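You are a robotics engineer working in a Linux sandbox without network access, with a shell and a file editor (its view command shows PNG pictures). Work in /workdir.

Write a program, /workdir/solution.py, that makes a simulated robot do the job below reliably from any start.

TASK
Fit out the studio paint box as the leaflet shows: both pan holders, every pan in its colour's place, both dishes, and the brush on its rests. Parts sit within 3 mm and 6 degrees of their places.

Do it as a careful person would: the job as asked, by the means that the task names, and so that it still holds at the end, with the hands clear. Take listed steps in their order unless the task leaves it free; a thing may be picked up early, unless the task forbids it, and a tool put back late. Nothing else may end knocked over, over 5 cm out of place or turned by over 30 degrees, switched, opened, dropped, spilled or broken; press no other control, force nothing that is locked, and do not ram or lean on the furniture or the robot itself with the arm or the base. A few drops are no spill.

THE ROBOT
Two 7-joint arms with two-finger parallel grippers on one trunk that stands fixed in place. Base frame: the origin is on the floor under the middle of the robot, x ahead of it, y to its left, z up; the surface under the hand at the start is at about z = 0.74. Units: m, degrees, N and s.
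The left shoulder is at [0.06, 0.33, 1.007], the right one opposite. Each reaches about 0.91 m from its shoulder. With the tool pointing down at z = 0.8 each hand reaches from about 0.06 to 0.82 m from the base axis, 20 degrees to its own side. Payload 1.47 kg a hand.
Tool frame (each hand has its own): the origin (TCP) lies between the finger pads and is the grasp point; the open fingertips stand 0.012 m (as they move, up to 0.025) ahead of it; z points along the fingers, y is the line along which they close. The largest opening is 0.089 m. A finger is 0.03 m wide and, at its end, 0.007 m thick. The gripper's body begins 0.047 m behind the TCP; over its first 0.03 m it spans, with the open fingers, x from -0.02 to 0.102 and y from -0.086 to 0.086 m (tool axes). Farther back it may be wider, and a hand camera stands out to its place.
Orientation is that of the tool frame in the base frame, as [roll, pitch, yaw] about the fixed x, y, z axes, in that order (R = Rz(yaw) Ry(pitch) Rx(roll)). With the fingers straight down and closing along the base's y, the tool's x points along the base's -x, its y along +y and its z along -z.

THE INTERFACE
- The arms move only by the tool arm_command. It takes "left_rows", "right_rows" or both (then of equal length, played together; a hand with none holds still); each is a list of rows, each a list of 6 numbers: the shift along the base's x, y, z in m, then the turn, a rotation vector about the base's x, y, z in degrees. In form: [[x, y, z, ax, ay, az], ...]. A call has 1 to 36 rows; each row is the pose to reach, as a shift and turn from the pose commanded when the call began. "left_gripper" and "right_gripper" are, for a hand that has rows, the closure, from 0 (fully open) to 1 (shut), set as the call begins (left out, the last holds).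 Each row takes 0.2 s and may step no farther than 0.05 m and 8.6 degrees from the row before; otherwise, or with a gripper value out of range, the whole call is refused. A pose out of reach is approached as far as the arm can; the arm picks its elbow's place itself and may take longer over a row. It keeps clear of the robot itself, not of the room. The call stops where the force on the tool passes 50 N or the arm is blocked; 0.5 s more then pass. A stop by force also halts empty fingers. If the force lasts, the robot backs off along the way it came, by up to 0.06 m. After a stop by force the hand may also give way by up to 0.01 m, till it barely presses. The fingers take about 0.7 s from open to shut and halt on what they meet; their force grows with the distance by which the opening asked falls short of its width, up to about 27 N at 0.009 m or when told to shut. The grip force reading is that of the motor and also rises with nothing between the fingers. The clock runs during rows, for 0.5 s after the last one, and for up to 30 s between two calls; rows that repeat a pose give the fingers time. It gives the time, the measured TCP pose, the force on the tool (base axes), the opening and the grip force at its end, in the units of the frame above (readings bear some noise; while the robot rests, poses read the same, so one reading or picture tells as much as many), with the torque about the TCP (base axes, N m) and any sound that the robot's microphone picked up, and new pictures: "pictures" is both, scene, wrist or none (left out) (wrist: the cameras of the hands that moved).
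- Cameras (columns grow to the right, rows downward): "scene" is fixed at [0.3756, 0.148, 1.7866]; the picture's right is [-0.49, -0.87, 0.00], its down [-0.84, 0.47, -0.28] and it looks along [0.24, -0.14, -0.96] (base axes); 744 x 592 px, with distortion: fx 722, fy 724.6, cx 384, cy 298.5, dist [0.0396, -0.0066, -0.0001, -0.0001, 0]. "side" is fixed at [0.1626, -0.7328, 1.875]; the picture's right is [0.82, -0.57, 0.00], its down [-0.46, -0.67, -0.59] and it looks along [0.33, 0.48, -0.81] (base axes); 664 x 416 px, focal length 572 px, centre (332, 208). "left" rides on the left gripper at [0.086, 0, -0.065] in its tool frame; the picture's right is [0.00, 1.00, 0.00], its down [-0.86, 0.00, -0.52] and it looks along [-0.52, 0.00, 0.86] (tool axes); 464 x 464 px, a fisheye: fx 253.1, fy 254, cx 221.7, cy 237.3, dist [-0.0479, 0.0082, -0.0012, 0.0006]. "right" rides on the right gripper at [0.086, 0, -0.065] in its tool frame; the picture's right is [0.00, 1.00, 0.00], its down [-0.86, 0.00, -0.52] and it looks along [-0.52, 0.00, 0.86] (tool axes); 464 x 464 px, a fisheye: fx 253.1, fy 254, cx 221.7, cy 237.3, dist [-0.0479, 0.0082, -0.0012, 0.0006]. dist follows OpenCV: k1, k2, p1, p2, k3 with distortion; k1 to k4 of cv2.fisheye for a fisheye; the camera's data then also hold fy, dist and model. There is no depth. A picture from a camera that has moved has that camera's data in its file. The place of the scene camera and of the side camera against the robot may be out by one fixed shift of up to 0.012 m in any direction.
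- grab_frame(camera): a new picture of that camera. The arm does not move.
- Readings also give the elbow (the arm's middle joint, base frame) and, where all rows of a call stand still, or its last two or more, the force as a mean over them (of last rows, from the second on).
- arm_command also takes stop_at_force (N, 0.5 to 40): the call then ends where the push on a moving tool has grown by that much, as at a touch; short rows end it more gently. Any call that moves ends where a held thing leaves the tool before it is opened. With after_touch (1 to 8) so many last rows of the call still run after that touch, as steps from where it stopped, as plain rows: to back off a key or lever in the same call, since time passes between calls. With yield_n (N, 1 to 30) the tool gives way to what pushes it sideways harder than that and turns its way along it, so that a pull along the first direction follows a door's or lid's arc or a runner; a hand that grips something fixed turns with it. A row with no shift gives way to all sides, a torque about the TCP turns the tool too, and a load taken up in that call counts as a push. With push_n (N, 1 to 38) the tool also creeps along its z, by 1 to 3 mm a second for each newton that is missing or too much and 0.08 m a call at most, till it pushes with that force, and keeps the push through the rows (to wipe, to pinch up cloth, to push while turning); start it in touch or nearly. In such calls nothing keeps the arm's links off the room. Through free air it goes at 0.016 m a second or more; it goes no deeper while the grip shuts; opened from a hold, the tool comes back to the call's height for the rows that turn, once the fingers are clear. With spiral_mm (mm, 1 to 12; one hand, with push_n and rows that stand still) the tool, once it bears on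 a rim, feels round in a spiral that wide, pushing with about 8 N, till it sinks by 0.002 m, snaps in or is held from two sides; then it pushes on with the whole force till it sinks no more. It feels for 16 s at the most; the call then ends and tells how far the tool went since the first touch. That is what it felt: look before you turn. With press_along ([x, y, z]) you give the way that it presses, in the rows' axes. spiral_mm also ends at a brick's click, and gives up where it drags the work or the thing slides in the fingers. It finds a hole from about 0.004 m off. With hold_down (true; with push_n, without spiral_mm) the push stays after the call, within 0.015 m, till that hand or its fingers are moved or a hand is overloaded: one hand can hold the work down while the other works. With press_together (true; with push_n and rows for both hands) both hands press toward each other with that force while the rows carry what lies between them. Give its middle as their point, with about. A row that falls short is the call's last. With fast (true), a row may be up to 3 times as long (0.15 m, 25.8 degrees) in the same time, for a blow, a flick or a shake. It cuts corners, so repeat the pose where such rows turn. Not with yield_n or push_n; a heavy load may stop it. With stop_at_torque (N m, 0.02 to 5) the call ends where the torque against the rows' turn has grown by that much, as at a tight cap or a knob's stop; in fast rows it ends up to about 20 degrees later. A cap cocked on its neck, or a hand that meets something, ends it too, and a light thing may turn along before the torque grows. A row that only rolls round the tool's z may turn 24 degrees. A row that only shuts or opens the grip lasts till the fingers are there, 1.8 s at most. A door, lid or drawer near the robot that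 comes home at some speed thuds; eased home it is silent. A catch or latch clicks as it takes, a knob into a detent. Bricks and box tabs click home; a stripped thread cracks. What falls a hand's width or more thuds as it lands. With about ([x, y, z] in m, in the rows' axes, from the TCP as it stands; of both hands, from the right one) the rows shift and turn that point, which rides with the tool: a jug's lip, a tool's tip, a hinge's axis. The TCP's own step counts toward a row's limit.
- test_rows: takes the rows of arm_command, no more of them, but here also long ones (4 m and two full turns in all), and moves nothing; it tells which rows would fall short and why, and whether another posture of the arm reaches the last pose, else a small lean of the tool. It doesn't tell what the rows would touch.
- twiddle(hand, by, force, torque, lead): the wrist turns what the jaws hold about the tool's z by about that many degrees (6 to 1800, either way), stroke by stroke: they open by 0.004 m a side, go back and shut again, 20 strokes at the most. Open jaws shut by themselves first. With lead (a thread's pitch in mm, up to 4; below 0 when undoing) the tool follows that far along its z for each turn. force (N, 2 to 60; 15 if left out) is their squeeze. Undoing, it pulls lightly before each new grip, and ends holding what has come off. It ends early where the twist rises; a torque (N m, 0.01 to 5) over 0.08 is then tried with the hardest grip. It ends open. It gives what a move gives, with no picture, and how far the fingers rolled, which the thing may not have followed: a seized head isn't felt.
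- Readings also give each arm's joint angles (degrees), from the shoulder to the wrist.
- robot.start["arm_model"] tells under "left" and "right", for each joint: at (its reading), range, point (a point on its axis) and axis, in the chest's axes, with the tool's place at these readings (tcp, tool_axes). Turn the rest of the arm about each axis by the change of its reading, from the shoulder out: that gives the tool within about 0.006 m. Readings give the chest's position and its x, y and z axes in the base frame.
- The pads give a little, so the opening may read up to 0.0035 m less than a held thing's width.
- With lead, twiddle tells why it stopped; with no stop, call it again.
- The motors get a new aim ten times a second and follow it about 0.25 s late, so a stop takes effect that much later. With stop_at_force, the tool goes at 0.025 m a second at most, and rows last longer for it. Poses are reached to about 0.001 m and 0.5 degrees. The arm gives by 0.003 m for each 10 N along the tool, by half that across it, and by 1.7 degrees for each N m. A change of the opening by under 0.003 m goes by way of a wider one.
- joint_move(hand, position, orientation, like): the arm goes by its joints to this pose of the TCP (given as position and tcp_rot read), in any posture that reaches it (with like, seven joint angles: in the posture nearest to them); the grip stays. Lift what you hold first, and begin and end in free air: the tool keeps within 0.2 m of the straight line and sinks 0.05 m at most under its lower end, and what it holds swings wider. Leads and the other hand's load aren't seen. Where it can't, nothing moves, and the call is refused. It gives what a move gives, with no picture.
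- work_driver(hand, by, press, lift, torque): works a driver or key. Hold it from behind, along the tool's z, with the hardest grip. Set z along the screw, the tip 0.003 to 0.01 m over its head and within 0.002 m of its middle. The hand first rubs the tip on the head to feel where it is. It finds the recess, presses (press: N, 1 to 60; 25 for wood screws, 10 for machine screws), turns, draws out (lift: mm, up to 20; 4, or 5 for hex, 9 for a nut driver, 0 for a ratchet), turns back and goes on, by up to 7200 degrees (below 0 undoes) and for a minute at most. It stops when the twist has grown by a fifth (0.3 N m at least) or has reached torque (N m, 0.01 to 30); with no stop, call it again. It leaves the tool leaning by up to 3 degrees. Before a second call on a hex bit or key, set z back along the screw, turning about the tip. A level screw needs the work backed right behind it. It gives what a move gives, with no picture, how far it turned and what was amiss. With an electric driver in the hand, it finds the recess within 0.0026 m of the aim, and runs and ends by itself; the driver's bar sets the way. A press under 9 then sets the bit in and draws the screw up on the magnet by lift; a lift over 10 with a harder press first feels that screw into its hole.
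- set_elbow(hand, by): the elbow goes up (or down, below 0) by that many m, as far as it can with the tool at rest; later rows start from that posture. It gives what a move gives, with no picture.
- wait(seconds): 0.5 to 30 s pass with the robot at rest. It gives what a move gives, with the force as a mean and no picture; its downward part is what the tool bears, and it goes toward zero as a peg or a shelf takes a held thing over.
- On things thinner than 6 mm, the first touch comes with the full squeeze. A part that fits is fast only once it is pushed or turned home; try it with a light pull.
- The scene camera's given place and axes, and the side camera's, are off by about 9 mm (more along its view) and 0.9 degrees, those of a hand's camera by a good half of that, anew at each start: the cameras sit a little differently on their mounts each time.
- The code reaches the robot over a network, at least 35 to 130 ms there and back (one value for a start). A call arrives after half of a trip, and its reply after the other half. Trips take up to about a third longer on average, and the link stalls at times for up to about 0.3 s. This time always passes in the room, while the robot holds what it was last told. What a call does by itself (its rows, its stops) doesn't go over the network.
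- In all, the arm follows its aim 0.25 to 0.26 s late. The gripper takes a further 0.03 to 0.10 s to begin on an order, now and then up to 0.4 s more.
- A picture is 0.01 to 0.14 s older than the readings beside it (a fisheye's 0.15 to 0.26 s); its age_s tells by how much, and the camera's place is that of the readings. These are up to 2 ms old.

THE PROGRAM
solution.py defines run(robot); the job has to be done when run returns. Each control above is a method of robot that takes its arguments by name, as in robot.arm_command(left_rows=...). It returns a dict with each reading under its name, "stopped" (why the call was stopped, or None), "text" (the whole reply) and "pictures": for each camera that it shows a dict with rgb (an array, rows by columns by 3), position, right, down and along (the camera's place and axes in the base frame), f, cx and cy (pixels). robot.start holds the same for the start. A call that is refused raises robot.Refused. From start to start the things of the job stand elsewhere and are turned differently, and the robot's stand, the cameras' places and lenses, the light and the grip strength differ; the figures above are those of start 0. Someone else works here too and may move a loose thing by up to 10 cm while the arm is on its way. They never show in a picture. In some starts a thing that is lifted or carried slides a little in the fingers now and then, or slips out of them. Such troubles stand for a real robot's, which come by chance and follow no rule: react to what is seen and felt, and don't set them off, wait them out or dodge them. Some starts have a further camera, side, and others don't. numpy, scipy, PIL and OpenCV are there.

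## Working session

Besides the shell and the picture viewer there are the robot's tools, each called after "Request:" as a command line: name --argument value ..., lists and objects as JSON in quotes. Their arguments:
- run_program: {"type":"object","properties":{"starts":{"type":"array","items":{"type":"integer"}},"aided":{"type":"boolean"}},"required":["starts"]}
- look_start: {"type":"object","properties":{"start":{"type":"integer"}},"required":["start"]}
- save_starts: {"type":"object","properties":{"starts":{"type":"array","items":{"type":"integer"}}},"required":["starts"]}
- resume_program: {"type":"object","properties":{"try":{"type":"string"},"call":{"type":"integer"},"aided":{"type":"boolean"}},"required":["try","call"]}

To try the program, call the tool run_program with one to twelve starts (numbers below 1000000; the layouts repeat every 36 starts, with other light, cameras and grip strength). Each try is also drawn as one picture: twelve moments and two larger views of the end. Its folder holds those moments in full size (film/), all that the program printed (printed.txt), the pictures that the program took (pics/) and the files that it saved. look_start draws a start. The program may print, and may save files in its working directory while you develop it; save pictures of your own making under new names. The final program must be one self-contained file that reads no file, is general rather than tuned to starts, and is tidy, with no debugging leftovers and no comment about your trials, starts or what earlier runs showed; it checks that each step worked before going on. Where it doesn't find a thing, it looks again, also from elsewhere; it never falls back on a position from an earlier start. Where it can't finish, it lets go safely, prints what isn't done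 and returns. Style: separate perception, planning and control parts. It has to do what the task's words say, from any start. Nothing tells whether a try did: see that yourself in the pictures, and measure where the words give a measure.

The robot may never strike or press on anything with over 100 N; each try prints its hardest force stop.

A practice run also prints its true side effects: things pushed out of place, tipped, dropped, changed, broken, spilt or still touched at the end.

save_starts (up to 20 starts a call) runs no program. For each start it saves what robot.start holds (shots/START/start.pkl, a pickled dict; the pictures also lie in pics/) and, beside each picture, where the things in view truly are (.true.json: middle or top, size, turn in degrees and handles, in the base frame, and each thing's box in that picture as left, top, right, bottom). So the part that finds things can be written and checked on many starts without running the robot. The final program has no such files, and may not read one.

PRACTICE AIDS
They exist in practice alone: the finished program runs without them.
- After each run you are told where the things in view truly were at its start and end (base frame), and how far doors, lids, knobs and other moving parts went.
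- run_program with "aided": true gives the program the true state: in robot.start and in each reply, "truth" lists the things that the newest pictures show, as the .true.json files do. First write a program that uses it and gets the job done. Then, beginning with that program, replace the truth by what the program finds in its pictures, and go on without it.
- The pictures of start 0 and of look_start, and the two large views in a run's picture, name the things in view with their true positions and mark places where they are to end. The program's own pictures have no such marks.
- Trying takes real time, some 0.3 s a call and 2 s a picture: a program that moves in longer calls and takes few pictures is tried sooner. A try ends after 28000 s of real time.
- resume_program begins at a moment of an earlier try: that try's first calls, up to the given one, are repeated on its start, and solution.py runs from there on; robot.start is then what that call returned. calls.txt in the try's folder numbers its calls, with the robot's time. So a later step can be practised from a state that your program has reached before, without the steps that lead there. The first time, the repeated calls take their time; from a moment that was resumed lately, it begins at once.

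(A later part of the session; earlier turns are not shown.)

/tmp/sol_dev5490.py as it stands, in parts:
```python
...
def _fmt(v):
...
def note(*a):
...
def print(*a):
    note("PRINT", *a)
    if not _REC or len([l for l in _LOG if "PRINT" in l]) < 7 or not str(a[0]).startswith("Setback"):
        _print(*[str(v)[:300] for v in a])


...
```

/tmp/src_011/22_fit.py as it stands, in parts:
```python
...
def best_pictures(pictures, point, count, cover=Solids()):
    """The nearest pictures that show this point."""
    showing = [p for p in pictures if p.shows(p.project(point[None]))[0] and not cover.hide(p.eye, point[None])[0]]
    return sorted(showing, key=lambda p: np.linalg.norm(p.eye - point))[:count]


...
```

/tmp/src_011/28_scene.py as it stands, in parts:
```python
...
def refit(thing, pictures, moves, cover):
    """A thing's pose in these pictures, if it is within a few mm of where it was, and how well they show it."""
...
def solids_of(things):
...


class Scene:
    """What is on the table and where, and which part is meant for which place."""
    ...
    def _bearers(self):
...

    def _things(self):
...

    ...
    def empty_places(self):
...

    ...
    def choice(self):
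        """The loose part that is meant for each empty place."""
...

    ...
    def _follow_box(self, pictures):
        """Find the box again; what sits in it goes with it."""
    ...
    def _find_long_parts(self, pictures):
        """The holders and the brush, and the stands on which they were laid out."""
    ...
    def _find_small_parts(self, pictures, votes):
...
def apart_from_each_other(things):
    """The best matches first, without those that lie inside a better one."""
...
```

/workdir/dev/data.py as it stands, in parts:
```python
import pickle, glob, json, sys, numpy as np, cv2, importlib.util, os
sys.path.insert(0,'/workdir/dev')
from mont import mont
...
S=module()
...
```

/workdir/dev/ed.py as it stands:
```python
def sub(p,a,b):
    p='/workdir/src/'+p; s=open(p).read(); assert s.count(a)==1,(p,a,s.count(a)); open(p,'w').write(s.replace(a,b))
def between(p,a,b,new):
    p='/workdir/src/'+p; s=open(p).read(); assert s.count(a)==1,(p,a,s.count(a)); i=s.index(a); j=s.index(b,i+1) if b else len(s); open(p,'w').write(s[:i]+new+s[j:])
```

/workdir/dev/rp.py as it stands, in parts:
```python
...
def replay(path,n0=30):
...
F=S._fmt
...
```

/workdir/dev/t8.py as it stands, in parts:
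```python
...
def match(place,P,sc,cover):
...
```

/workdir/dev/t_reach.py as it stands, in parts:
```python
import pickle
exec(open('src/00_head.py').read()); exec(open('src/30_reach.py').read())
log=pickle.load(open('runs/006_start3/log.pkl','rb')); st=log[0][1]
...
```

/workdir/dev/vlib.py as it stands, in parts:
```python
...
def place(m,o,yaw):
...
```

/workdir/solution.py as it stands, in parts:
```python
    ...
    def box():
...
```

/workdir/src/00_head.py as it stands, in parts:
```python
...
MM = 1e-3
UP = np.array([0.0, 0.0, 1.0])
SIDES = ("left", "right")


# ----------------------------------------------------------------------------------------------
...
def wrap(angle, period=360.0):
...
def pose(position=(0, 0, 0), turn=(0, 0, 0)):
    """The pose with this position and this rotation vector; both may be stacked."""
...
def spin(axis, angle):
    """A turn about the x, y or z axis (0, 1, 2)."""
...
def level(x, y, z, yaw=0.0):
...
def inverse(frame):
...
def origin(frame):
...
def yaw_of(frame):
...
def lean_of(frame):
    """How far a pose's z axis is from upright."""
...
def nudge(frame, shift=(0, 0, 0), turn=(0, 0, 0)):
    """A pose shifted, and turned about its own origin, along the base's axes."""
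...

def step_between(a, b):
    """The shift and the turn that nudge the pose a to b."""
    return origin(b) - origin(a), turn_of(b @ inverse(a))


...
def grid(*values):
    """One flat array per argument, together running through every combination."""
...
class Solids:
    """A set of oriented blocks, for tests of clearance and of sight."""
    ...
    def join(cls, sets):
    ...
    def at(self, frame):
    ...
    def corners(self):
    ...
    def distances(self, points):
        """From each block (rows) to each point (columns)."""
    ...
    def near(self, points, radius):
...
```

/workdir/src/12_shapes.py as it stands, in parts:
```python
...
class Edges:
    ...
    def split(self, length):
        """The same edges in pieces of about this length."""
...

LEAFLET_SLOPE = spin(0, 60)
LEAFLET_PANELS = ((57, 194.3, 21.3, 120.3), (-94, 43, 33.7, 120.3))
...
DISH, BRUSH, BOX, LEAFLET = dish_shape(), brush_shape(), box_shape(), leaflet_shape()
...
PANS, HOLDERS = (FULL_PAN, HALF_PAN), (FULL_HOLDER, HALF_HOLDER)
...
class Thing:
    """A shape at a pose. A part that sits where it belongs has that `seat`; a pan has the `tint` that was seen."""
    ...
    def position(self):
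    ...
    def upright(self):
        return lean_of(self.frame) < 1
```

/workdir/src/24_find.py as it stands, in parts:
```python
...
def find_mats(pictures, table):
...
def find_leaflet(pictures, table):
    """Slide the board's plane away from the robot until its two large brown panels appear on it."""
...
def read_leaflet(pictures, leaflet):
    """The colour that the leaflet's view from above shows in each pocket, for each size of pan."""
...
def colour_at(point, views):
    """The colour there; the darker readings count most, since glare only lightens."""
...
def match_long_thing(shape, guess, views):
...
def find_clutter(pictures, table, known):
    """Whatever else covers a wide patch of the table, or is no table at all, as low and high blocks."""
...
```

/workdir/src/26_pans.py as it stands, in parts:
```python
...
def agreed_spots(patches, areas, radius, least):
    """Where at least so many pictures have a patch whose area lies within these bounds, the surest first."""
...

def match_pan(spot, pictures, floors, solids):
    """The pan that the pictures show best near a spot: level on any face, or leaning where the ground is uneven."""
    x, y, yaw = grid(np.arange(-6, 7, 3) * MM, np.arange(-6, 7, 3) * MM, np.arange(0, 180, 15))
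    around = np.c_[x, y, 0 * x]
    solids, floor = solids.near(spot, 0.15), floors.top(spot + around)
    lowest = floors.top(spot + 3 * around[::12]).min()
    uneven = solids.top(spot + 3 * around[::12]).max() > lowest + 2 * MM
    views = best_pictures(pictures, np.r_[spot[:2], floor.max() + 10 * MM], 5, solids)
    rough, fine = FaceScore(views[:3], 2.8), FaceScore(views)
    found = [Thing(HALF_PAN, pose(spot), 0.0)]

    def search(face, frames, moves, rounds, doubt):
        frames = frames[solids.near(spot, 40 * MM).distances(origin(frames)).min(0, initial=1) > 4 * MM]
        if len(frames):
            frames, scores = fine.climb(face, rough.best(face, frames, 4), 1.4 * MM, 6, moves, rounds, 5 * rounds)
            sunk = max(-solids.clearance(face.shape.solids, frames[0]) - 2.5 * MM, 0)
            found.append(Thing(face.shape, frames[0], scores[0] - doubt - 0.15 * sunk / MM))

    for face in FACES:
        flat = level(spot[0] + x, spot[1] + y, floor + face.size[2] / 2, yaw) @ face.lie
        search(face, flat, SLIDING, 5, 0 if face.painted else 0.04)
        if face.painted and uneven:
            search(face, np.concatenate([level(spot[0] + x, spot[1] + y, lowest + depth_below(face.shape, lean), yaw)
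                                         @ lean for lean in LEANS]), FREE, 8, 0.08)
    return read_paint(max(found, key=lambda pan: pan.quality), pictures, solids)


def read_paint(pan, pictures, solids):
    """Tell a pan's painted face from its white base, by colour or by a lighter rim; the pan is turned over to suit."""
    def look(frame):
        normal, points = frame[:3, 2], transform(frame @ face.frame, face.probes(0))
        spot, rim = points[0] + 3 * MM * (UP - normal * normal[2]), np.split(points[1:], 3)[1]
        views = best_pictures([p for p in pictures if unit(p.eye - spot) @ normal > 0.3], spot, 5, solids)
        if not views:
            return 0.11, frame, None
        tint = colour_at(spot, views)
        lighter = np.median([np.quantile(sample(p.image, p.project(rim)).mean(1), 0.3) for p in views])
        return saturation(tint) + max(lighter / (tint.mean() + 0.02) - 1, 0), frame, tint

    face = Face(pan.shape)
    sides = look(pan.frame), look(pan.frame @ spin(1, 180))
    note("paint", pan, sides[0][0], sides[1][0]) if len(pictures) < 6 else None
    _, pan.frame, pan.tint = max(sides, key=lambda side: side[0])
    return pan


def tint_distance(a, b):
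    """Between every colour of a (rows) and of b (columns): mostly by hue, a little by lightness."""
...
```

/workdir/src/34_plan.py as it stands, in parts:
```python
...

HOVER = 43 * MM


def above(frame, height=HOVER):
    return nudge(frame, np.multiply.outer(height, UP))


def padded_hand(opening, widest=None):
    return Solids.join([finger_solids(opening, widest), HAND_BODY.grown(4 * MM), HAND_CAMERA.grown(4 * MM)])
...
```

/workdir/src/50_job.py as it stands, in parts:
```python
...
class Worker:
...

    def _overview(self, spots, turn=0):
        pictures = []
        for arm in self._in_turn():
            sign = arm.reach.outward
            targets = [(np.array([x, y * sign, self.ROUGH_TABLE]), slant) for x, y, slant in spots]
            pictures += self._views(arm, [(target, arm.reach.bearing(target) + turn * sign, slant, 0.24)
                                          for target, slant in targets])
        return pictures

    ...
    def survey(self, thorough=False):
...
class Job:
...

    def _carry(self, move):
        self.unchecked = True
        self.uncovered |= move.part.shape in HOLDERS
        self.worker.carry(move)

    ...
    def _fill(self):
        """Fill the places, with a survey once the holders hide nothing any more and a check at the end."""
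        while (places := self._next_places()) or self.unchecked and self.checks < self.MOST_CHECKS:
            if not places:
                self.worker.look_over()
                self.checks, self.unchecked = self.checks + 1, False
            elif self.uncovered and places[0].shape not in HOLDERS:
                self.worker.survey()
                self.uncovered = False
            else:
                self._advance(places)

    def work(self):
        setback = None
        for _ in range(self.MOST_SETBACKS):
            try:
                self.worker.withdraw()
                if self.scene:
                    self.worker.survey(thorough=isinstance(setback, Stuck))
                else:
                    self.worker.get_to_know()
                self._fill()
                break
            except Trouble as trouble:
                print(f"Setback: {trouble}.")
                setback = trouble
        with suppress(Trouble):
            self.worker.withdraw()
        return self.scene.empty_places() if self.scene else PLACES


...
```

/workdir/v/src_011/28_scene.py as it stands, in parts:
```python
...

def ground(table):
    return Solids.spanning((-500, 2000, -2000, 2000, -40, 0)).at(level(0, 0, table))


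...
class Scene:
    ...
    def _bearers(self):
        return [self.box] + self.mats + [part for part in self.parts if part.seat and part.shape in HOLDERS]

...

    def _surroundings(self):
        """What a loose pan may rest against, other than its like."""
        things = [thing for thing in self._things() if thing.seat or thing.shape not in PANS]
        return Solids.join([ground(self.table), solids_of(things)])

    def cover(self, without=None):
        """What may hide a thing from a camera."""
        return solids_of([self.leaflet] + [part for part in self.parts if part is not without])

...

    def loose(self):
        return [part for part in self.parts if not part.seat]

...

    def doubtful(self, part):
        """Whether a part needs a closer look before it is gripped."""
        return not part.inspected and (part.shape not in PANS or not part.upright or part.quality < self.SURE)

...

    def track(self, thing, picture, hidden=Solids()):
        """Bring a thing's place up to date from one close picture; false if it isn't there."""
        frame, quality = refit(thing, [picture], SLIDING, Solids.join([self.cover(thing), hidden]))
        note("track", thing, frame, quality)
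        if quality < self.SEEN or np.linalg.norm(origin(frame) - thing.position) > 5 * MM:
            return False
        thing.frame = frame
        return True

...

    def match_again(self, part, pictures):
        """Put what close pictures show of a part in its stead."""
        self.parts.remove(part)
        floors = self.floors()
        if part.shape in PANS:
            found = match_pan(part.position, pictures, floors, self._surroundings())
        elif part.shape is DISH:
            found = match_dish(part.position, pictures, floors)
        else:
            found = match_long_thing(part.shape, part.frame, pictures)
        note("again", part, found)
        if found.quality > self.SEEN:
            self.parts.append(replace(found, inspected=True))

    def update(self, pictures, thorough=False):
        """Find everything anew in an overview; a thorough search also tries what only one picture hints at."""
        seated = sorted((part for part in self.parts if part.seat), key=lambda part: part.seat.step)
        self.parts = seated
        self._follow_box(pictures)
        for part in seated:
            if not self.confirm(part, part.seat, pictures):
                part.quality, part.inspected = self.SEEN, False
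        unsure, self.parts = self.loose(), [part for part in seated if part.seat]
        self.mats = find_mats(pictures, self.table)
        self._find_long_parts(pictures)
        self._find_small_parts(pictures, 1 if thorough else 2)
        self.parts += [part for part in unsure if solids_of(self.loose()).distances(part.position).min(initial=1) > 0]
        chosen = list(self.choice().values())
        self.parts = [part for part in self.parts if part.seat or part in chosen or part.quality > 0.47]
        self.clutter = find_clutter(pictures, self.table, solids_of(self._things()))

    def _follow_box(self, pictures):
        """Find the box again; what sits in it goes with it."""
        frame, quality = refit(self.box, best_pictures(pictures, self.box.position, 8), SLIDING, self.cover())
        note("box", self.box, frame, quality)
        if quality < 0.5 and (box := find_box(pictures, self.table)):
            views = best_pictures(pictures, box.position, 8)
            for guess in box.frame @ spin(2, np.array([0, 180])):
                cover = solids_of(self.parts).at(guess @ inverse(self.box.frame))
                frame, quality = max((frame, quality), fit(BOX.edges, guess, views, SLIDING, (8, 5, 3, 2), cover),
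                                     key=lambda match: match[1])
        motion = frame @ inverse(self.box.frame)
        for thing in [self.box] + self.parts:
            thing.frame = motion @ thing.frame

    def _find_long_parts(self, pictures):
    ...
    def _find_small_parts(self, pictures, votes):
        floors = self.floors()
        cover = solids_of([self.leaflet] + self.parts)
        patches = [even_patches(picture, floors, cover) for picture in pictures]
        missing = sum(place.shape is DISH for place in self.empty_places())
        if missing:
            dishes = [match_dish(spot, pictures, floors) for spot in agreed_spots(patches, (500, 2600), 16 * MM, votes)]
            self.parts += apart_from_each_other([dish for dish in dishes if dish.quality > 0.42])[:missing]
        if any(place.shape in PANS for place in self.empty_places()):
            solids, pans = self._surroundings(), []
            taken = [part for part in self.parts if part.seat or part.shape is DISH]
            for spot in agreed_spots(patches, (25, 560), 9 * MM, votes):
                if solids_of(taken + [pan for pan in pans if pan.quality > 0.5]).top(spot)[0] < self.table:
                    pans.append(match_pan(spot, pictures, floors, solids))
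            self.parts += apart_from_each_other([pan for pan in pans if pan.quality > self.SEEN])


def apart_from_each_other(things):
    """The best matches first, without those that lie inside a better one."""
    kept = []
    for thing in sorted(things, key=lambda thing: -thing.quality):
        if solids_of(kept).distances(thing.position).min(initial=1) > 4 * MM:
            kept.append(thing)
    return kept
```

```bash
cd /workdir && cat > /tmp/e2.py <<'E'
import sys; sys.path.insert(0,'/workdir/dev')
from ed import *
sub('50_job.py','''    def _carry(self, move):
        self.unchecked''','''    def _survey(self, thorough=False):
        self.worker.survey(thorough)
        self.uncovered = False

    def _carry(self, move):
        self.unchecked''')
sub('50_job.py','''                self.worker.survey()
                self.uncovered = False
''','''                self._survey()
''')
sub('50_job.py','self.worker.survey(thorough=isinstance','self._survey(thorough=isinstance')

between('26_pans.py','def match_pan','    views = best_pictures(pictures, np.r_[spot[:2], floor.max()','''def match_pan(spot, pictures, floors, kit, solids):
    """The pan that the pictures show best near a spot: level on any face, or leaning where the ground is uneven.

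    Over the `kit` it may also lie in a hollow, or on what is already there.
    """
    x, y, yaw = grid(np.arange(-6, 7, 3) * MM, np.arange(-6, 7, 3) * MM, np.arange(0, 180, 15))
    around = np.c_[x, y, 0 * x]
    solids, floor, in_kit = solids.near(spot, 0.15), floors.top(spot + around), kit.top(spot)[0]
    levels = [floor, in_kit] if np.isfinite(in_kit) else [floor]
    tops = np.array([bed.top(spot + 3 * around[::12]) for bed in (floors, solids)])
    lowest, uneven = tops.min(1).mean(), np.ptp(tops) > 2 * MM
''')
sub('26_pans.py','''        flat = level(spot[0] + x, spot[1] + y, floor + face.size[2] / 2, yaw) @ face.lie
        search(face, flat, SLIDING, 5, 0 if face.painted else 0.04)
''','''        for z in levels:
            flat = level(spot[0] + x, spot[1] + y, z + face.size[2] / 2, yaw) @ face.lie
            search(face, flat, SLIDING, 5, 0 if face.painted else 0.04)
''')
sub('26_pans.py','''    note("paint", pan, sides[0][0], sides[1][0]) if len(pictures) < 6 else None
''','')

sub('28_scene.py','''def ground(table):''','''def stands_proud(thing, quality, pictures, cover):
    """Whether the pictures show a part clearly better with an edge on the rim of its hollow than lying in it."""
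    leans = [(0, 0, 0), (9, 0, 0), (-9, 0, 0), (0, 12, 0), (0, -12, 0)]
    guesses = above(thing.frame, 2 * MM) @ pose(turn=leans if thing.shape in PANS else leans[:1])
    frame, rating = max((refit(Thing(thing.shape, guess), pictures, FREE, cover) for guess in guesses),
                        key=lambda match: match[1])
    body = thing.shape.solids[0]
    rise = (body.at(frame).corners() - body.at(thing.frame).corners())[..., 2].max()
    note("proud", thing.shape.name, rise / MM, rating - quality, inverse(thing.frame) @ frame)
    return rise > 2.6 * MM and rating > quality + 0.04


def ground(table):''')
between('28_scene.py','    def _surroundings','    def cover','''    def _kit(self):
        """The box with what sits in it, the surfaces that have hollows being as low as those."""
        bearers = self._bearers()
        return Solids.join([Solids.join([thing.solids[0].at(pose(-HOLLOW * UP)), thing.solids[1:]])
                            if thing in bearers else thing.solids for thing in [self.box] + self.fitted()])

    def _surroundings(self):
        """What a loose pan may rest against, other than its like."""
        things = [self.leaflet] + self.mats + self.stands + [part for part in self.loose() if part.shape not in PANS]
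        return Solids.join([ground(self.table), self._kit(), solids_of(things)])

''')
sub('28_scene.py','''    def loose(self):''','''    def fitted(self):
        """The parts that sit in their places, the holders first."""
        return sorted((part for part in self.parts if part.seat), key=lambda part: part.seat.step)

    def loose(self):''')
sub('28_scene.py',"[part for part in self.parts if part.seat and part.shape in HOLDERS]","[part for part in self.fitted() if part.shape in HOLDERS]")
sub('28_scene.py','''    def doubtful(self''','''    def lies_at(self, part, place):
        return np.linalg.norm(part.position - origin(self.target(place))) < 8 * MM

    def doubtful(self''')
between('28_scene.py','    def track(self','    def match_again','''    def neighbours(self, part):
        """The other loose parts that may keep the hand from a part."""
        return [other for other in self.loose()
                if other is not part and other.solids.distances(part.position).min() < 60 * MM]

    def _shift(self, thing, frame):
        """Give a thing a new pose; the box and what sits in it move as one."""
        kit, motion = [self.box] + self.fitted(), frame @ inverse(thing.frame)
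        for moved in kit if thing in kit else [thing]:
            moved.frame = motion @ moved.frame

    def track(self, thing, picture, hidden=Solids()):
        """Bring a thing's place up to date from one close picture; false if it isn't there."""
        frame, quality = refit(thing, [picture], SLIDING, Solids.join([self.cover(thing), hidden]))
        note("track", thing, frame, quality)
        if quality < self.SEEN or np.linalg.norm(origin(frame) - thing.position) > 5 * MM:
            return False
        self._shift(thing, frame)
        return True

    def confirm(self, part, place, pictures, closely=False):
        """Whether these pictures show the part sitting in this place; it is marked accordingly.

        Only close pictures from several sides tell whether it is all the way down.
        """
        target, cover = self.target(place), self.cover(part)
        top = pose([0, 0, part.shape.size[2] / 2])
        views = best_pictures(pictures, origin(target @ top), 5)
        frame, quality = refit(Thing(part.shape, target), views, SLIDING, cover)
        offset, tint = inverse(target) @ frame, part.tint
        sits = (quality > self.SEEN and np.linalg.norm(origin(offset)) < 2.3 * MM
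                and abs(wrap(yaw_of(offset), part.shape.period)) < 6)
        if sits and part.shape in PANS:
            tint = colour_at(origin(frame @ top), views)
            sits = tint_distance(tint[None], self.paints[part.shape])[0, place.pocket] < 0.16
            note("tint", place.name, tint_distance(tint[None], self.paints[part.shape])[0].round(2))
        if sits and closely and len(views) > 1:
            sits = not stands_proud(Thing(part.shape, frame), quality, views, cover)
        note("confirm", place.name, sits, len(views), offset, quality)
        if sits:
            part.seat, part.frame, part.tint = place, frame, tint
        else:
            part.unseat()
        return sits

    def check_kit(self, pictures, closely=False):
        """Find the box again, and confirm all that sat in it; closely, also that no two colours are mixed up."""
        self._follow_box(pictures)
        for part in self.fitted():
            self.confirm(part, part.seat, pictures, closely)
        for shape in PANS if closely else ():
            pans = [part for part in self.fitted() if part.shape is shape]
            tints = np.reshape([pan.tint for pan in pans], (-1, 3))
            apart = tint_distance(tints, self.paints[shape][[pan.seat.pocket for pan in pans]])
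            rows, columns = linear_sum_assignment(apart)
            if np.trace(apart) > apart[rows, columns].sum() + 0.06:
                for row in rows[rows != columns]:
                    pans[row].unseat()

''')
sub('28_scene.py','found = match_pan(part.position, pictures, floors, self._surroundings())','found = match_pan(part.position, pictures, floors, self._kit(), self._surroundings())')
between('28_scene.py','        seated = sorted((part for part in self.parts if part.seat), key=lambda part: part.seat.step)\n        self.parts = seated','    def _follow_box','''        self.parts = self.fitted()
        self.check_kit(pictures)
        unsure, self.parts = self.loose(), self.fitted()
        self.mats = find_mats(pictures, self.table)
        self._find_long_parts(pictures)
        self._find_small_parts(pictures, 1 if thorough else 2)
        chosen = list(self.choice().values())
        self.parts = [part for part in self.parts if part.seat or part in chosen or part.quality > 0.47]
        self.parts += [part for part in unsure if solids_of(self.loose()).distances(part.position).min(initial=1) > 0]
        self.clutter = find_clutter(pictures, self.table, solids_of(self._things()))

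''')
sub('28_scene.py','''        motion = frame @ inverse(self.box.frame)
        for thing in [self.box] + self.parts:
            thing.frame = motion @ thing.frame
''','''        self._shift(self.box, frame)
''')
sub('28_scene.py','cover = solids_of(self.parts).at(guess','cover = solids_of(self.fitted()).at(guess')
between('28_scene.py','        if any(place.shape in PANS for place in self.empty_places()):','def apart_from','''        spots = agreed_spots(patches, (25, 560), 9 * MM, votes)
        taken = solids_of(self.fitted() + [part for part in self.loose() if part.shape is DISH])
        for on_parts in (False, True):
            if any(place.shape in PANS and place not in self.choice() for place in self.empty_places()):
                self._find_pans([spot for spot in spots if np.isfinite(taken.top(spot)[0]) == on_parts], pictures)

    def _find_pans(self, spots, pictures):
        floors, kit, solids, pans = self.floors(), self._kit(), self._surroundings(), []
        for spot in spots:
            if not np.isfinite(solids_of([pan for pan in pans if pan.quality > 0.5]).top(spot)[0]):
                pans.append(match_pan(spot, pictures, floors, kit, solids))
        self.parts += apart_from_each_other([pan for pan in pans if pan.quality > self.SEEN])


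''')
sub('12_shapes.py','''        return lean_of(self.frame) < 1
''','''        return lean_of(self.frame) < 1

    def unseat(self):
        """It may no longer sit in its place, and needs a closer look."""
        self.seat, self.inspected, self.quality = None, False, 0.5
''')
sub('12_shapes.py','''LEAFLET_SLOPE = spin(0, 60)''','''HOLLOW = 4 * MM
LEAFLET_SLOPE = spin(0, 60)''')
sub('34_plan.py','''def above(frame, height=HOVER):
    return nudge(frame, np.multiply.outer(height, UP))


''','')
sub('34_plan.py','HOVER = 43 * MM\n\n\n','')
sub('00_head.py','''def step_between''','''def above(frame, height=HOVER):
    return nudge(frame, np.multiply.outer(height, UP))


def step_between''')
sub('00_head.py','SIDES = ("left", "right")\n','SIDES = ("left", "right")\nHOVER = 43 * MM\n')
E
python /tmp/e2.py && sh dev/build.sh && cat dev/t16.py dev/t21.py | head -70
```

```text
# offline: scene + planning of every part on the recorded surveys
from t2 import *
def scene_of(i):
    cams,P,box,T=prep(i); L=S.find_leaflet(P,box.position[2]-.018)
    sc=S.Scene(box,L,S.read_leaflet(P,L)); sc.update(P); return sc,P
def job_of(i):
    class R:
        start=pickle.load(open(f'/workdir/shots/{i}/start.pkl','rb'))
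    return S.Job(R)
if __name__=='__main__':
  for i in map(int,sys.argv[1:]):
    job=job_of(i); t=time.process_time(); job.scene,P=scene_of(i); sc=job.scene; t1=time.process_time()
    ch=sc.choice(); print('##',i,'missing',[p.name for p in S.PLACES if p not in ch],'extra',[S._fmt(p) for p in sc.parts if p not in ch.values()],'%.0fs'%(t1-t))
    for pl in S.PLACES:
        if pl not in ch: continue
        part=ch[pl]; t=time.process_time(); m=job._plan(part,pl); dt=time.process_time()-t
        if not m or not m.place or m.cost>1.0 or dt>1.5: print('  ',pl.name,S._fmt(m) if m else 'NONE '+S._fmt(part),'%.1fs'%dt)
        if m and not m.place:
            part.frame=S.level(*S.origin(m.goal)[:2],sc.table+part.shape.size[2]/2,S.yaw_of(m.goal)); m=job._plan(part,pl)
            if not m or not m.place or m.cost>1: print('      then',S._fmt(m))
        part.frame=sc.target(pl); part.seat=pl
from rp import *
out=[]
for s in (5,2,21):
    cams,P,box,C=replay('/workdir/runs/011_start%d'%s)
    l=[l for l in open('/workdir/runs/011_start%d/log.txt'%s) if ' again <brush' in l][0]; n=int(l.split()[0]); v=l.split('<brush ')[2].split()
    b=S.level(*[float(x)/1e3 for x in v[0].split(',')],float(v[1][1:]))
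    p=min((C[n-k] for k in range(3)),key=lambda p:abs(S.unit(p.eye-S.origin(b))@b[:3,0]))
    f=S.BRUSH.edges.facing(b,p.eye); print(S._fmt(S.inverse(b)@S.pose(p.eye)))
    u,w=np.meshgrid(np.arange(-56,56,.08),np.arange(-10,10,.08)); pts=S.transform(f,np.c_[u.ravel(),w.ravel(),0*u.ravel()]/1e3)
    im=bgr(S.sample(p.image,p.project(pts)).reshape(u.shape+(3,))*200)
    for x in range(-50,51,10): im[:8,int((x+56)/.08)]=255; im[-8:,int((x+56)/.08)]=255
    for y in (-5,5): im[int((y+10)/.08),::6]=(255,0,255)
    out.append(im)
cv2.imwrite('/workdir/v/a.png',np.vstack(out))
```

```bash
cd /workdir/dev && cat > t22.py <<'E'
from rp import *
for s in (5,2,21):
    cams,P,box,C=replay('/workdir/runs/011_start%d'%s)
    L=open('/workdir/runs/011_start%d/log.txt'%s).read().split('\n')
    l=[l for l in L if ' again <brush' in l][0]; n=int(l.split()[0]); v=l.split('<brush ')[2].split()
    b=S.level(*[float(x)/1e3 for x in v[0].split(',')],float(v[1][1:]))
    views=[C[n-k] for k in range(3)]
    t=S.match_long_thing(S.BRUSH,b,views); print(s,F(t),'vs old',F(S.inverse(b)@t.frame))
    ov=S.match_long_thing(S.BRUSH,b,S.best_pictures(P[:30],t.position,5)); print('  overview',F(S.inverse(t.frame)@ov.frame),'%.2f'%ov.quality)
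    hv=[int(l.split()[0]) for l in L if ' track brush' in l][0]
    for p in views+[C[hv]]:
        f,q=S.refit(t,[p],S.SLIDING,S.Solids()); print('   eye',np.round(S.origin(S.inverse(t.frame)@S.pose(p.eye))*1e3),F(S.inverse(t.frame)@f),'%.2f'%q)
    # cradle
    cr=S.Thing(S.CRADLE,t.frame@S.pose([0,0,-.011]))
E
python t22.py
```

```text
5 <brush 731.8,-261.1,759.8 y-90 l0 q0.87> vs old [0.2 -0.0 0.6|0.0 0.0 -0.1]
  overview [-0.0 0.2 -0.1|0.0 0.0 -0.1] 0.88
   eye [-63. -31. 145.] [1.2 0.1 0.0|0.0 0.0 0.0] 0.83
   eye [ -8.  70. 144.] [0.1 0.0 0.0|0.0 0.0 -0.0] 0.83
   eye [ 68. -17. 143.] [-0.0 -0.1 0.0|0.0 0.0 0.1] 0.91
   eye [ 76.  -1. 125.] [-0.2 0.0 0.0|0.0 0.0 0.1] 0.83
2 <brush 731.8,-361.7,760.2 y-90 l0 q0.86> vs old [-0.1 -0.1 0.5|0.0 0.0 -0.3]
  overview [0.4 0.0 -0.1|0.0 0.0 0.2] 0.87
   eye [-68. -21. 143.] [0.1 0.3 0.0|0.0 0.0 0.0] 0.83
   eye [  3.  70. 143.] [-0.1 -0.1 0.0|0.0 0.0 0.1] 0.83
   eye [ 65. -27. 143.] [-1.5 -0.5 0.0|0.0 0.0 0.2] 0.83
   eye [-82.  -1. 126.] [0.7 0.2 0.0|0.0 0.0 0.2] 0.78
21 <brush 731.4,-260.8,759.3 y-90 l0 q0.86> vs old [0.4 0.0 0.9|0.0 0.0 -0.1]
  overview [1.5 0.8 0.2|0.0 0.0 0.1] 0.87
   eye [-63. -31. 144.] [1.2 -0.0 0.0|0.0 0.0 -0.1] 0.83
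   eye [ -7.  69. 146.] [0.6 -0.0 0.0|0.0 0.0 0.0] 0.78
   eye [ 69. -17. 145.] [-0.8 0.1 0.0|0.0 0.0 -0.0] 0.78
   eye [-97.   1. 136.] [1.8 0.9 0.0|0.0 0.0 -0.1] 0.70
```

```bash
cd /workdir && grep -h "confirm.* 3 \[" runs/011*/log.txt | awk '{print $2,$3,$4,$6}' | sort | uniq -c | sort -rn | head -20; grep -n "confirm.*False 3" runs/011*/log.txt | cut -c1-150 | head -20
```

```text
     26 confirm full pan False
      5 confirm half pan True
      5 confirm brush True [0.7
      4 confirm brush True [0.1
      3 confirm half pan False
      3 confirm brush True [0.9
      3 confirm brush True [0.8
      3 confirm brush True [0.5
      3 confirm brush True [0.2
      3 confirm brush True [-0.2
      2 confirm brush True [1.6
      2 confirm brush True [1.3
      2 confirm brush True [0.4
      2 confirm brush True [-0.4
      1 confirm full pan True
      1 confirm brush True [1.5
      1 confirm brush True [1.4
      1 confirm brush True [1.2
      1 confirm brush True [1.1
      1 confirm brush True [1.0
runs/011_start1/log.txt:96:123 confirm full pan 1 False 3 [1.9 -0.7 2.7|-0.8 -15.2 0.5] 0.68
runs/011_start1/log.txt:119:164 confirm full pan 1 False 3 [5.0 0.2 3.2|0.3 -18.2 -0.2] 0.71
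runs/011_start1/log.txt:142:205 confirm full pan 1 False 3 [6.1 -0.8 3.2|0.0 -20.0 0.9] 0.68
runs/011_start1/log.txt:165:246 confirm full pan 1 False 3 [4.6 0.4 3.1|1.1 -18.8 -0.7] 0.69
runs/011_start1/log.txt:188:287 confirm full pan 1 False 3 [6.2 0.3 3.8|-0.3 -17.4 0.5] 0.62
runs/011_start1/log.txt:211:328 confirm full pan 1 False 3 [6.1 0.1 4.2|0.4 -17.0 0.6] 0.62
runs/011_start1/log.txt:234:369 confirm full pan 1 False 3 [5.1 0.9 1.8|2.0 0.1 0.8] 0.55
runs/011_start2/log.txt:332:311 confirm half pan 6 False 3 [0.1 -0.4 2.5|0.3 -0.3 -0.7] 0.68
runs/011_start21/log.txt:50:78 confirm full pan holder False 3 [-4.2 -0.1 2.4|0.3 1.1 -0.1] 0.87
runs/011_start21/log.txt:72:119 confirm full pan holder False 3 [-3.6 -0.4 3.1|0.3 0.9 0.0] 0.81
runs/011_start21/log.txt:94:160 confirm full pan holder False 3 [-3.7 -0.3 2.6|-0.2 1.0 -0.0] 0.91
runs/011_start21/log.txt:116:201 confirm full pan holder False 3 [-3.8 0.5 4.7|0.9 -0.3 -0.1] 0.80
runs/011_start3/log.txt:58:91 confirm half pan holder False 3 [-2.9 -0.2 3.1|1.0 1.0 -0.2] 0.81
runs/011_start3/log.txt:138:192 confirm full pan 3 False 3 [-1.8 -0.0 2.8|0.3 14.1 -2.0] 0.60
runs/011_start3/log.txt:161:233 confirm full pan 3 False 3 [-3.1 -0.1 0.8|-0.9 6.1 -0.5] 0.61
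runs/011_start3/log.txt:184:274 confirm full pan 3 False 3 [-2.7 0.1 1.6|0.8 6.8 -0.9] 0.60
runs/011_start3/log.txt:207:315 confirm full pan 3 False 3 [1.1 -1.7 -4.1|5.2 -0.4 2.6] 0.41
runs/011_start3/log.txt:230:356 confirm full pan 3 False 3 [-4.7 -0.0 1.5|-0.2 10.5 -0.4] 0.59
runs/011_start3/log.txt:253:397 confirm full pan 3 False 3 [0.5 -0.0 -1.4|-2.7 6.1 -3.3] 0.38
runs/011_start3/log.txt:276:438 confirm full pan 3 False 3 [0.6 -0.5 -1.7|-6.3 7.7 -3.4] 0.39
```

```bash
cd /workdir && cat > /tmp/e3.py <<'E'
import sys; sys.path.insert(0,'/workdir/dev')
from ed import *
sub('28_scene.py','''            return False
        self._shift(thing, frame)
''','''            return False
        if thing.shape is BRUSH:  # One view along the brush tells little of where its ends are.
            frame = frame @ pose([-(inverse(thing.frame) @ frame)[0, 3], 0, 0])
        self._shift(thing, frame)
''')
E
python /tmp/e3.py; cd dev; cat > t23.py <<'E'
from rp import *
import re
PL={p.name:p for p in S.PLACES}
S.note=lambda *a: print('     ',' '.join(S._fmt(v) for v in a)) if a[0] in('proud',) else None
for s in map(int,sys.argv[1:]):
    cams,P,box,C=replay('/workdir/runs/011_start%d'%s)
    L=S.find_leaflet(P[:30],box.position[2]-.018); paints=S.read_leaflet(P[:30],L)
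    lines=open('/workdir/runs/011_start%d/log.txt'%s).read().split('\n'); k=0
    import collections; cnt=collections.Counter(l.split()[0] for l in lines if ' confirm ' in l)
    for l in lines:
        m=re.match(r'(\d+) confirm (.*) (True|False) 3 ',l)
        if not m or cnt[m.group(1)]>1: continue
        k+=1
        if k>8: break
        n=int(m.group(1)); pl=PL[m.group(2)]; views=[C[n-j] for j in range(3) if n-j in C]
        sc=S.Scene(box,L,paints); sc._follow_box(views)
        if pl.within:
            h=S.Thing(pl.within.shape,sc.target(pl.within)); sc.parts.append(h); sc.confirm(h,pl.within,views)
        part=S.Thing(pl.shape,sc.target(pl)); sc.parts.append(part)
        print(s,l[:100]); r=sc.confirm(part,pl,views,closely=True); print('      ->',r)
E
python t23.py 2 3 5 21 9 2>&1 | cut -c1-150
```

```text
2 289 confirm half pan 7 True 3 [-0.3 -0.9 1.2|-0.5 0.6 -0.2] 0.49
      proud half pan 1.33 0.04 [0.1 0.1 1.2|-0.4 0.6 -0.7]
      -> True
2 311 confirm half pan 6 False 3 [0.1 -0.4 2.5|0.3 -0.3 -0.7] 0.68
      proud half pan 2.68 0.06 [-0.5 0.0 2.2|1.7 1.1 -1.1]
      -> False
2 338 confirm half pan 7 True 3 [-0.3 -1.0 0.9|-0.8 0.1 -0.3] 0.52
      -> False
3 91 confirm half pan holder False 3 [-2.9 -0.2 3.1|1.0 1.0 -0.2] 0.81
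      -> False
3 192 confirm full pan 3 False 3 [-1.8 -0.0 2.8|0.3 14.1 -2.0] 0.60
      proud full pan 5.56 0.17 [-1.0 0.2 3.0|-0.0 14.8 0.1]
      -> False
3 233 confirm full pan 3 False 3 [-3.1 -0.1 0.8|-0.9 6.1 -0.5] 0.61
      -> False
3 274 confirm full pan 3 False 3 [-2.7 0.1 1.6|0.8 6.8 -0.9] 0.60
      -> False
3 315 confirm full pan 3 False 3 [1.1 -1.7 -4.1|5.2 -0.4 2.6] 0.41
      proud full pan 6.84 0.26 [-6.9 -0.4 3.5|-0.8 18.3 2.8]
      -> False
3 356 confirm full pan 3 False 3 [-4.7 -0.0 1.5|-0.2 10.5 -0.4] 0.59
      proud full pan 5.33 0.23 [-4.7 -0.4 3.6|0.8 -8.7 -3.2]
      -> False
3 397 confirm full pan 3 False 3 [0.5 -0.0 -1.4|-2.7 6.1 -3.3] 0.38
      proud full pan 6.05 0.23 [-4.7 0.2 4.3|1.4 8.3 0.4]
      -> False
3 438 confirm full pan 3 False 3 [0.6 -0.5 -1.7|-6.3 7.7 -3.4] 0.39
      proud full pan 5.72 0.24 [-4.6 -0.2 3.4|-1.0 12.1 0.5]
      -> False
5 309 confirm brush True 3 [0.5 0.6 1.2|0.1 -0.3 -0.8] 0.48
      -> False
5 331 confirm brush True 3 [1.6 0.7 0.3|0.4 -0.7 0.0] 0.47
      -> False
5 353 confirm brush True 3 [0.7 0.8 0.5|0.2 -0.5 -0.6] 0.41
      -> False
5 375 confirm brush True 3 [0.7 0.4 0.5|0.4 -1.0 0.5] 0.45
      -> False
5 397 confirm brush True 3 [1.1 0.5 0.7|0.2 -0.4 -0.7] 0.47
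      -> False
5 419 confirm brush True 3 [0.9 0.3 0.5|0.3 -1.4 0.2] 0.42
      -> False
5 441 confirm brush True 3 [-0.1 0.9 0.8|0.3 -0.9 -0.8] 0.39
      -> False
5 463 confirm brush True 3 [1.5 0.4 0.1|0.3 -0.1 -0.4] 0.44
      -> False
21 78 confirm full pan holder False 3 [-4.2 -0.1 2.4|0.3 1.1 -0.1] 0.87
      -> False
21 119 confirm full pan holder False 3 [-3.6 -0.4 3.1|0.3 0.9 0.0] 0.81
      -> False
21 160 confirm full pan holder False 3 [-3.7 -0.3 2.6|-0.2 1.0 -0.0] 0.91
      -> False
21 201 confirm full pan holder False 3 [-3.8 0.5 4.7|0.9 -0.3 -0.1] 0.80
      -> False
9 78 confirm full pan holder False 3 [2.7 1.0 4.3|-0.5 0.0 -0.1] 0.90
      proud full pan holder 4.50 0.59 [0.9 1.2 4.3|-0.4 0.0 -0.0]
      -> False
9 134 confirm half pan holder False 3 [1.2 0.0 2.6|-0.2 -1.3 -0.2] 0.67
      proud half pan holder 4.80 0.49 [2.8 0.7 2.5|-0.2 -1.3 0.5]
      -> False
9 272 confirm full pan 3 False 3 [2.2 0.4 3.1|0.3 -14.6 0.2] 0.70
      -> False
9 313 confirm full pan 3 False 3 [3.7 0.0 3.4|0.4 -15.9 0.4] 0.65
      -> False
9 354 confirm full pan 3 False 3 [4.4 0.7 3.3|0.2 -15.5 0.3] 0.63
      -> False
9 395 confirm full pan 3 False 3 [3.3 -0.2 5.6|0.5 3.1 1.3] 0.59
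      -> False
9 436 confirm full pan 3 False 3 [5.4 0.1 2.0|-0.1 -7.3 2.1] 0.60
      proud full pan 7.21 0.32 [4.8 -0.7 3.8|-0.6 -19.1 -2.0]
      -> False
9 477 confirm full pan 3 False 3 [5.6 -0.1 3.2|0.3 -14.5 0.9] 0.62
      proud full pan 7.47 0.43 [5.2 -0.3 3.8|0.5 -20.2 -0.1]
      -> False
```

```bash
cd /workdir && sed -i 's/return rise > 2.6 \* MM and rating > quality + 0.04/return rise > 3.3 * MM and rating > quality + 0.08/' src/28_scene.py && cd dev && cat > t24.py <<'E'
from rp import *
# all seated parts of a finished box, from the last overview and from close-ups
s,n=int(sys.argv[1]),int(sys.argv[2]); k=int(sys.argv[3])
S.note=lambda *a: print('     ',' '.join(S._fmt(v) for v in a)) if a[0] in('confirm','proud') else None
cams,P,box,C=replay('/workdir/runs/011_start%d'%s)
L=S.find_leaflet(P[:30],box.position[2]-.018); paints=S.read_leaflet(P[:30],L)
views=[p for p in P if p.call<=n][-k:]
sc=S.Scene(box,L,paints)
for pl in S.PLACES: sc.parts.append(S.Thing(pl.shape,sc.target(pl),seat=pl))
sc.check_kit(views,closely=True)
print([p.name for p in sc.empty_places()])
E
python t24.py 2 338 3 | grep -A1 -B1 "half pan 7\|\['"; grep -n "^[0-9]* box" ../runs/011_start21/log.txt | tail -1; grep -n "^[0-9]* box" ../runs/011_start2/log.txt | tail -3
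```

```text
      confirm half pan 6 False 3 [0.2 -6.0 0.0|0.0 0.0 0.5] 0.60
      confirm half pan 7 False 3 [0.1 0.5 0.0|0.0 0.0 -9.6] 0.20
      confirm half pan 8 False 3 [-0.4 -6.1 0.0|0.0 0.0 0.8] 0.73
--
      confirm brush False 3 [-0.4 -1.1 0.0|0.0 0.0 0.4] 0.12
['full pan holder', 'full pan 1', 'full pan 2', 'full pan 3', 'full pan 4', 'full pan 5', 'full pan 6', 'full pan 7', 'half pan 1', 'half pan 2', 'half pan 3', 'half pan 4', 'half pan 5', 'half pan 6', 'half pan 7', 'half pan 8', 'dish 1', 'dish 2', 'brush']
416:571 box box [1.1 0.2 0.0|0.0 0.0 -0.1] 0.55
339:335 box box [-0.5 4.2 0.0|0.0 0.0 -0.9] 0.69
385:384 box box [-0.6 0.3 0.0|0.0 0.0 -0.2] 0.75
435:405 box box [0.5 -0.3 0.0|0.0 0.0 0.1] 0.75
```

```bash
cd /workdir/dev && python t24.py 2 405 18 | cut -c1-110; python t24.py 21 571 18 | cut -c1-110
```

```text
      proud full pan holder 1.11 0.02 [-0.0 0.2 0.2|1.6 0.2 0.1]
      confirm full pan holder True 5 [0.3 -0.1 0.0|0.0 0.0 -0.2] 0.75
      proud half pan holder 1.46 0.00 [-0.0 0.3 0.0|3.8 0.3 -0.0]
      confirm half pan holder True 5 [0.7 -0.2 0.0|0.0 0.0 0.1] 0.84
      proud full pan 0.70 0.00 [-0.1 -0.1 0.5|-0.5 -0.3 -0.1]
      confirm full pan 1 True 5 [0.3 0.4 0.0|0.0 0.0 0.4] 0.83
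      proud full pan 0.91 0.02 [0.1 0.0 0.7|-0.3 -1.0 -0.0]
      confirm full pan 2 True 5 [0.5 0.4 0.0|0.0 0.0 0.1] 0.79
      proud full pan 1.01 0.02 [0.1 -0.0 0.7|-0.8 -0.7 0.2]
      confirm full pan 3 True 5 [-0.1 0.2 0.0|0.0 0.0 0.0] 0.79
      proud full pan 1.27 0.01 [0.1 -0.0 0.7|-1.3 -1.5 -0.0]
      confirm full pan 4 True 5 [-0.3 0.0 0.0|0.0 0.0 0.0] 0.77
      proud full pan 0.98 0.06 [0.0 0.4 0.8|-0.6 0.4 0.0]
      confirm full pan 5 True 5 [-0.3 -0.0 0.0|0.0 0.0 -0.3] 0.68
      proud full pan 1.24 0.03 [0.1 0.3 0.9|-0.3 -1.5 0.1]
      confirm full pan 6 True 5 [-0.2 0.0 0.0|0.0 0.0 0.3] 0.74
      proud full pan 1.05 0.04 [-0.2 0.2 0.6|0.4 2.0 0.1]
      confirm full pan 7 True 5 [-0.2 -0.2 0.0|0.0 0.0 0.4] 0.75
      proud half pan 1.93 0.03 [0.7 -0.1 0.6|-0.4 -8.7 0.0]
      confirm half pan 1 True 5 [0.6 0.0 0.0|0.0 0.0 -0.1] 0.91
      proud half pan 1.21 0.01 [0.6 -0.1 0.4|-0.1 -5.4 -0.8]
      confirm half pan 2 True 5 [0.1 -0.5 0.0|0.0 0.0 0.3] 0.77
      proud half pan 0.79 0.02 [-0.0 -0.1 0.6|-0.8 0.3 0.6]
      confirm half pan 3 True 5 [-0.1 -0.1 0.0|0.0 0.0 0.1] 0.79
      proud half pan 0.94 0.01 [0.2 0.1 0.6|0.1 -2.2 0.3]
      confirm half pan 4 True 5 [-0.5 -0.3 0.0|0.0 0.0 -0.2] 0.74
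      proud half pan 1.67 0.02 [-0.1 0.7 0.7|4.7 0.9 0.3]
      confirm half pan 5 True 4 [-0.7 -0.2 0.0|0.0 0.0 -0.4] 0.69
      proud half pan 2.05 0.04 [0.4 -0.3 0.9|-2.9 -4.2 0.8]
      confirm half pan 6 True 4 [-0.1 0.5 0.0|0.0 0.0 -0.7] 0.80
      proud half pan 1.90 0.05 [0.7 -0.1 0.5|-0.9 -8.6 -0.2]
      confirm half pan 7 True 5 [-0.4 0.2 0.0|0.0 0.0 0.5] 0.63
      proud half pan 0.66 0.02 [0.1 -0.0 0.4|-0.3 -1.8 -0.0]
      confirm half pan 8 True 5 [-0.6 -0.0 0.0|0.0 0.0 0.1] 0.83
      proud dish -0.90 0.12 [0.4 0.0 -1.3|0.4 -0.8 -0.7]
      confirm dish 1 True 5 [-0.2 0.5 0.0|0.0 0.0 -0.3] 0.77
      proud dish -0.63 0.07 [0.4 0.0 -1.3|1.0 -1.0 -0.8]
      confirm dish 2 True 5 [-0.2 0.8 0.0|0.0 0.0 -0.3] 0.76
      proud brush 0.16 0.02 [-0.0 -0.0 -0.0|-1.5 -0.1 0.0]
      confirm brush True 5 [-1.1 -0.3 0.0|0.0 0.0 0.4] 0.58
[]
      proud full pan holder 1.46 0.10 [-0.0 0.1 1.2|-0.3 0.1 0.0]
      confirm full pan holder True 5 [-0.0 -0.7 0.0|0.0 0.0 0.2] 0.62
      proud half pan holder 1.52 0.08 [-0.0 0.4 1.0|1.6 -0.1 0.0]
      confirm half pan holder True 5 [-0.4 -0.2 0.0|0.0 0.0 0.2] 0.77
      proud full pan 1.78 0.01 [0.4 0.0 1.2|-1.3 -1.2 0.9]
      confirm full pan 1 True 5 [0.3 -0.9 0.0|0.0 0.0 0.4] 0.79
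      proud full pan 1.33 0.00 [0.2 0.2 0.8|1.1 -1.5 0.2]
      confirm full pan 2 True 5 [0.1 -0.1 0.0|0.0 0.0 0.2] 0.74
      proud full pan 0.79 0.03 [-0.0 0.1 0.6|-0.0 0.9 -0.1]
      confirm full pan 3 True 5 [-0.1 -0.1 0.0|0.0 0.0 -0.1] 0.71
      proud full pan 1.17 0.03 [0.2 0.2 0.8|-0.4 -1.3 0.0]
      confirm full pan 4 True 5 [-0.2 0.4 0.0|0.0 0.0 -0.1] 0.74
      proud full pan 1.86 0.05 [-0.0 0.4 0.9|1.2 3.6 -0.3]
      confirm full pan 5 True 5 [-0.3 -0.1 0.0|0.0 0.0 -0.2] 0.60
      proud full pan 1.90 0.05 [-0.1 0.0 1.1|-0.1 4.2 -0.1]
      confirm full pan 6 True 5 [0.1 -0.1 0.0|0.0 0.0 0.7] 0.67
      proud full pan 2.65 0.04 [-0.2 0.3 1.2|3.4 3.4 0.0]
      confirm full pan 7 True 5 [0.3 0.5 0.0|0.0 0.0 -0.8] 0.64
      proud half pan 1.53 0.01 [0.2 0.0 1.1|-1.4 1.8 -0.1]
      confirm half pan 1 True 5 [-0.1 -0.7 0.0|0.0 0.0 -1.0] 0.81
      proud half pan 2.34 0.01 [-0.3 0.5 1.1|3.2 4.6 -0.1]
      confirm half pan 2 True 5 [0.2 -0.1 0.0|0.0 0.0 0.4] 0.66
      proud half pan 1.79 0.11 [-0.2 0.6 0.8|2.9 3.4 -2.4]
      confirm half pan 3 True 5 [0.0 0.3 0.0|0.0 0.0 0.1] 0.57
      proud half pan 1.22 -0.00 [0.1 0.3 0.7|1.6 -1.5 0.6]
      confirm half pan 4 True 5 [-0.2 0.5 0.0|0.0 0.0 0.2] 0.67
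      proud half pan 3.33 0.08 [-0.8 0.5 1.1|1.8 13.2 -2.4]
      confirm half pan 5 True 5 [-0.5 -0.3 0.0|0.0 0.0 1.1] 0.55
      proud half pan 2.04 0.03 [-0.3 -0.4 0.7|-5.4 3.2 0.1]
      confirm half pan 6 True 5 [-0.3 0.1 0.0|0.0 0.0 -0.2] 0.77
      proud half pan 1.58 0.03 [-0.3 -0.3 0.7|-2.9 2.8 0.2]
      confirm half pan 7 True 5 [-0.2 0.3 0.0|0.0 0.0 0.6] 0.56
      proud half pan 1.74 0.03 [-0.3 0.1 1.0|1.3 4.0 0.2]
      confirm half pan 8 True 5 [0.3 0.1 0.0|0.0 0.0 -0.4] 0.80
      proud dish -0.69 0.06 [-0.2 0.1 -1.0|0.7 0.6 -1.1]
      confirm dish 1 True 5 [0.6 -0.8 0.0|0.0 0.0 -0.8] 0.65
      proud dish -0.41 0.06 [0.1 -0.0 -0.9|-0.2 -0.9 -0.7]
      confirm dish 2 True 4 [0.5 0.2 0.0|0.0 0.0 -0.4] 0.76
      proud brush 1.11 0.04 [0.1 0.1 0.6|-0.1 -0.5 0.1]
      confirm brush True 5 [-1.2 -0.8 0.0|0.0 0.0 0.2] 0.56
[]
```

```bash
cd /workdir && for r in 2 5 21; do grep -A7 "carry .*<dish\|carry .*<brush" runs/011_start$r/log.txt | grep "carry\|insert\|held" | cut -c1-130; done
```

```text
236 carry right <dish 821.7,-400.4,750.4 y-19 l0 q0.71> -> dish 1 w54/68 lean20 cost0.87 tip[ 0.  0. -1.]
239 held [-0.5 0.0 -0.0|0.0 0.0 -0.0] 53.70
242 insert 0 0 [-0.1 0.0 -0.4|-0.0 0.0 0.0]
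248 carry right <dish 388.2,-393.7,750.1 y-3 l0 q0.65> -> dish 2 w54/68 lean0 cost0.15 tip[-0. -0. -1.]
251 held [-0.2 0.0 0.4|0.0 -0.0 0.0] 52.60
254 insert 0 0 [-0.6 0.3 -0.5|-0.1 -0.0 0.0]
259 carry right <brush 731.9,-361.8,759.7 y-90 l0 q0.86> -> brush w10/24 lean0 cost0.14 tip[-0.  0. -4.]
262 held [0.7 -0.0 -0.6|-0.0 -0.2 0.0] 9.90
265 insert 0 0 [0.2 -0.2 -0.9|-0.1 0.0 -0.1]
257 carry right <dish 851.9,-270.5,750.6 y4 l0 q0.79> -> dish 1 w54/68 lean30 cost2.42 tip[ 0. -0.  2.]
260 held [-0.1 -0.0 0.5|-0.0 -0.1 -0.0] 52.80
263 insert 0 0 [-0.2 -0.7 0.1|0.0 -0.0 -0.0]
268 carry right <dish 711.4,-14.1,750.2 y-7 l0 q0.72> -> dish 2 w54/68 lean10 cost0.30 tip[ 0.  0. -1.]
271 held [-0.1 0.0 0.2|0.0 -0.2 -0.0] 53.70
274 insert 0 0 [-0.3 -0.1 0.8|0.2 0.0 0.1]
279 carry right <brush 731.8,-260.9,759.2 y-90 l0 q0.87> -> brush w10/24 lean0 cost0.14 tip[-0. -0. -4.]
282 held [0.1 0.0 -0.4|0.0 -0.0 0.0] 10.50
285 insert 0 0 [-0.1 -0.2 -0.1|0.0 0.1 -0.0]
749 carry right <brush 526.7,-17.1,768.5 y-7 l0 q0.63> -> brush w10/24 lean0 cost1.54 tip[-0. -0. -4.]
753 held [-0.2 -0.0 -0.4|-0.0 -0.3 0.0] 10.20
756 insert 0 0 [0.5 -0.1 -0.3|-0.2 0.0 -0.0]
510 carry right <dish 821.6,-329.8,750.5 y3 l0 q0.72> -> dish 1 w54/68 lean20 cost0.97 tip[ 0.  0. -1.]
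513 held [0.6 0.0 -0.4|0.0 0.2 -0.0] 53.40
516 insert 0 0 [-0.3 0.3 -1.2|-0.0 0.1 0.0]
522 carry right <dish 711.0,-386.3,756.5 y1 l20 q0.72> -> aside[370.0 0.0 751.3|0.0 0.0 -0.6] w54/68 lean10 cost0.30 tip[-0.  0. -
525 held [0.7 -0.0 0.0|-0.0 -0.2 -0.0] 53.80
533 carry right <dish 368.8,-0.4,750.4 y-8 l0 q0.78> -> dish 2 w54/68 lean0 cost0.11 tip[-0. -0. -1.]
536 held [0.5 0.0 0.2|0.0 0.0 -0.0] 53.30
539 insert 0 0 [0.9 -0.9 0.4|-0.3 -0.1 0.2]
544 carry right <brush 731.4,-260.4,758.4 y-90 l0 q0.85> -> brush w10/24 lean0 cost0.16 tip[-0.  0. -4.]
547 held [-1.0 0.0 0.1|0.0 0.1 0.0] 9.80
550 insert 0 0 [0.4 -0.5 0.6|0.1 0.1 0.0]
```

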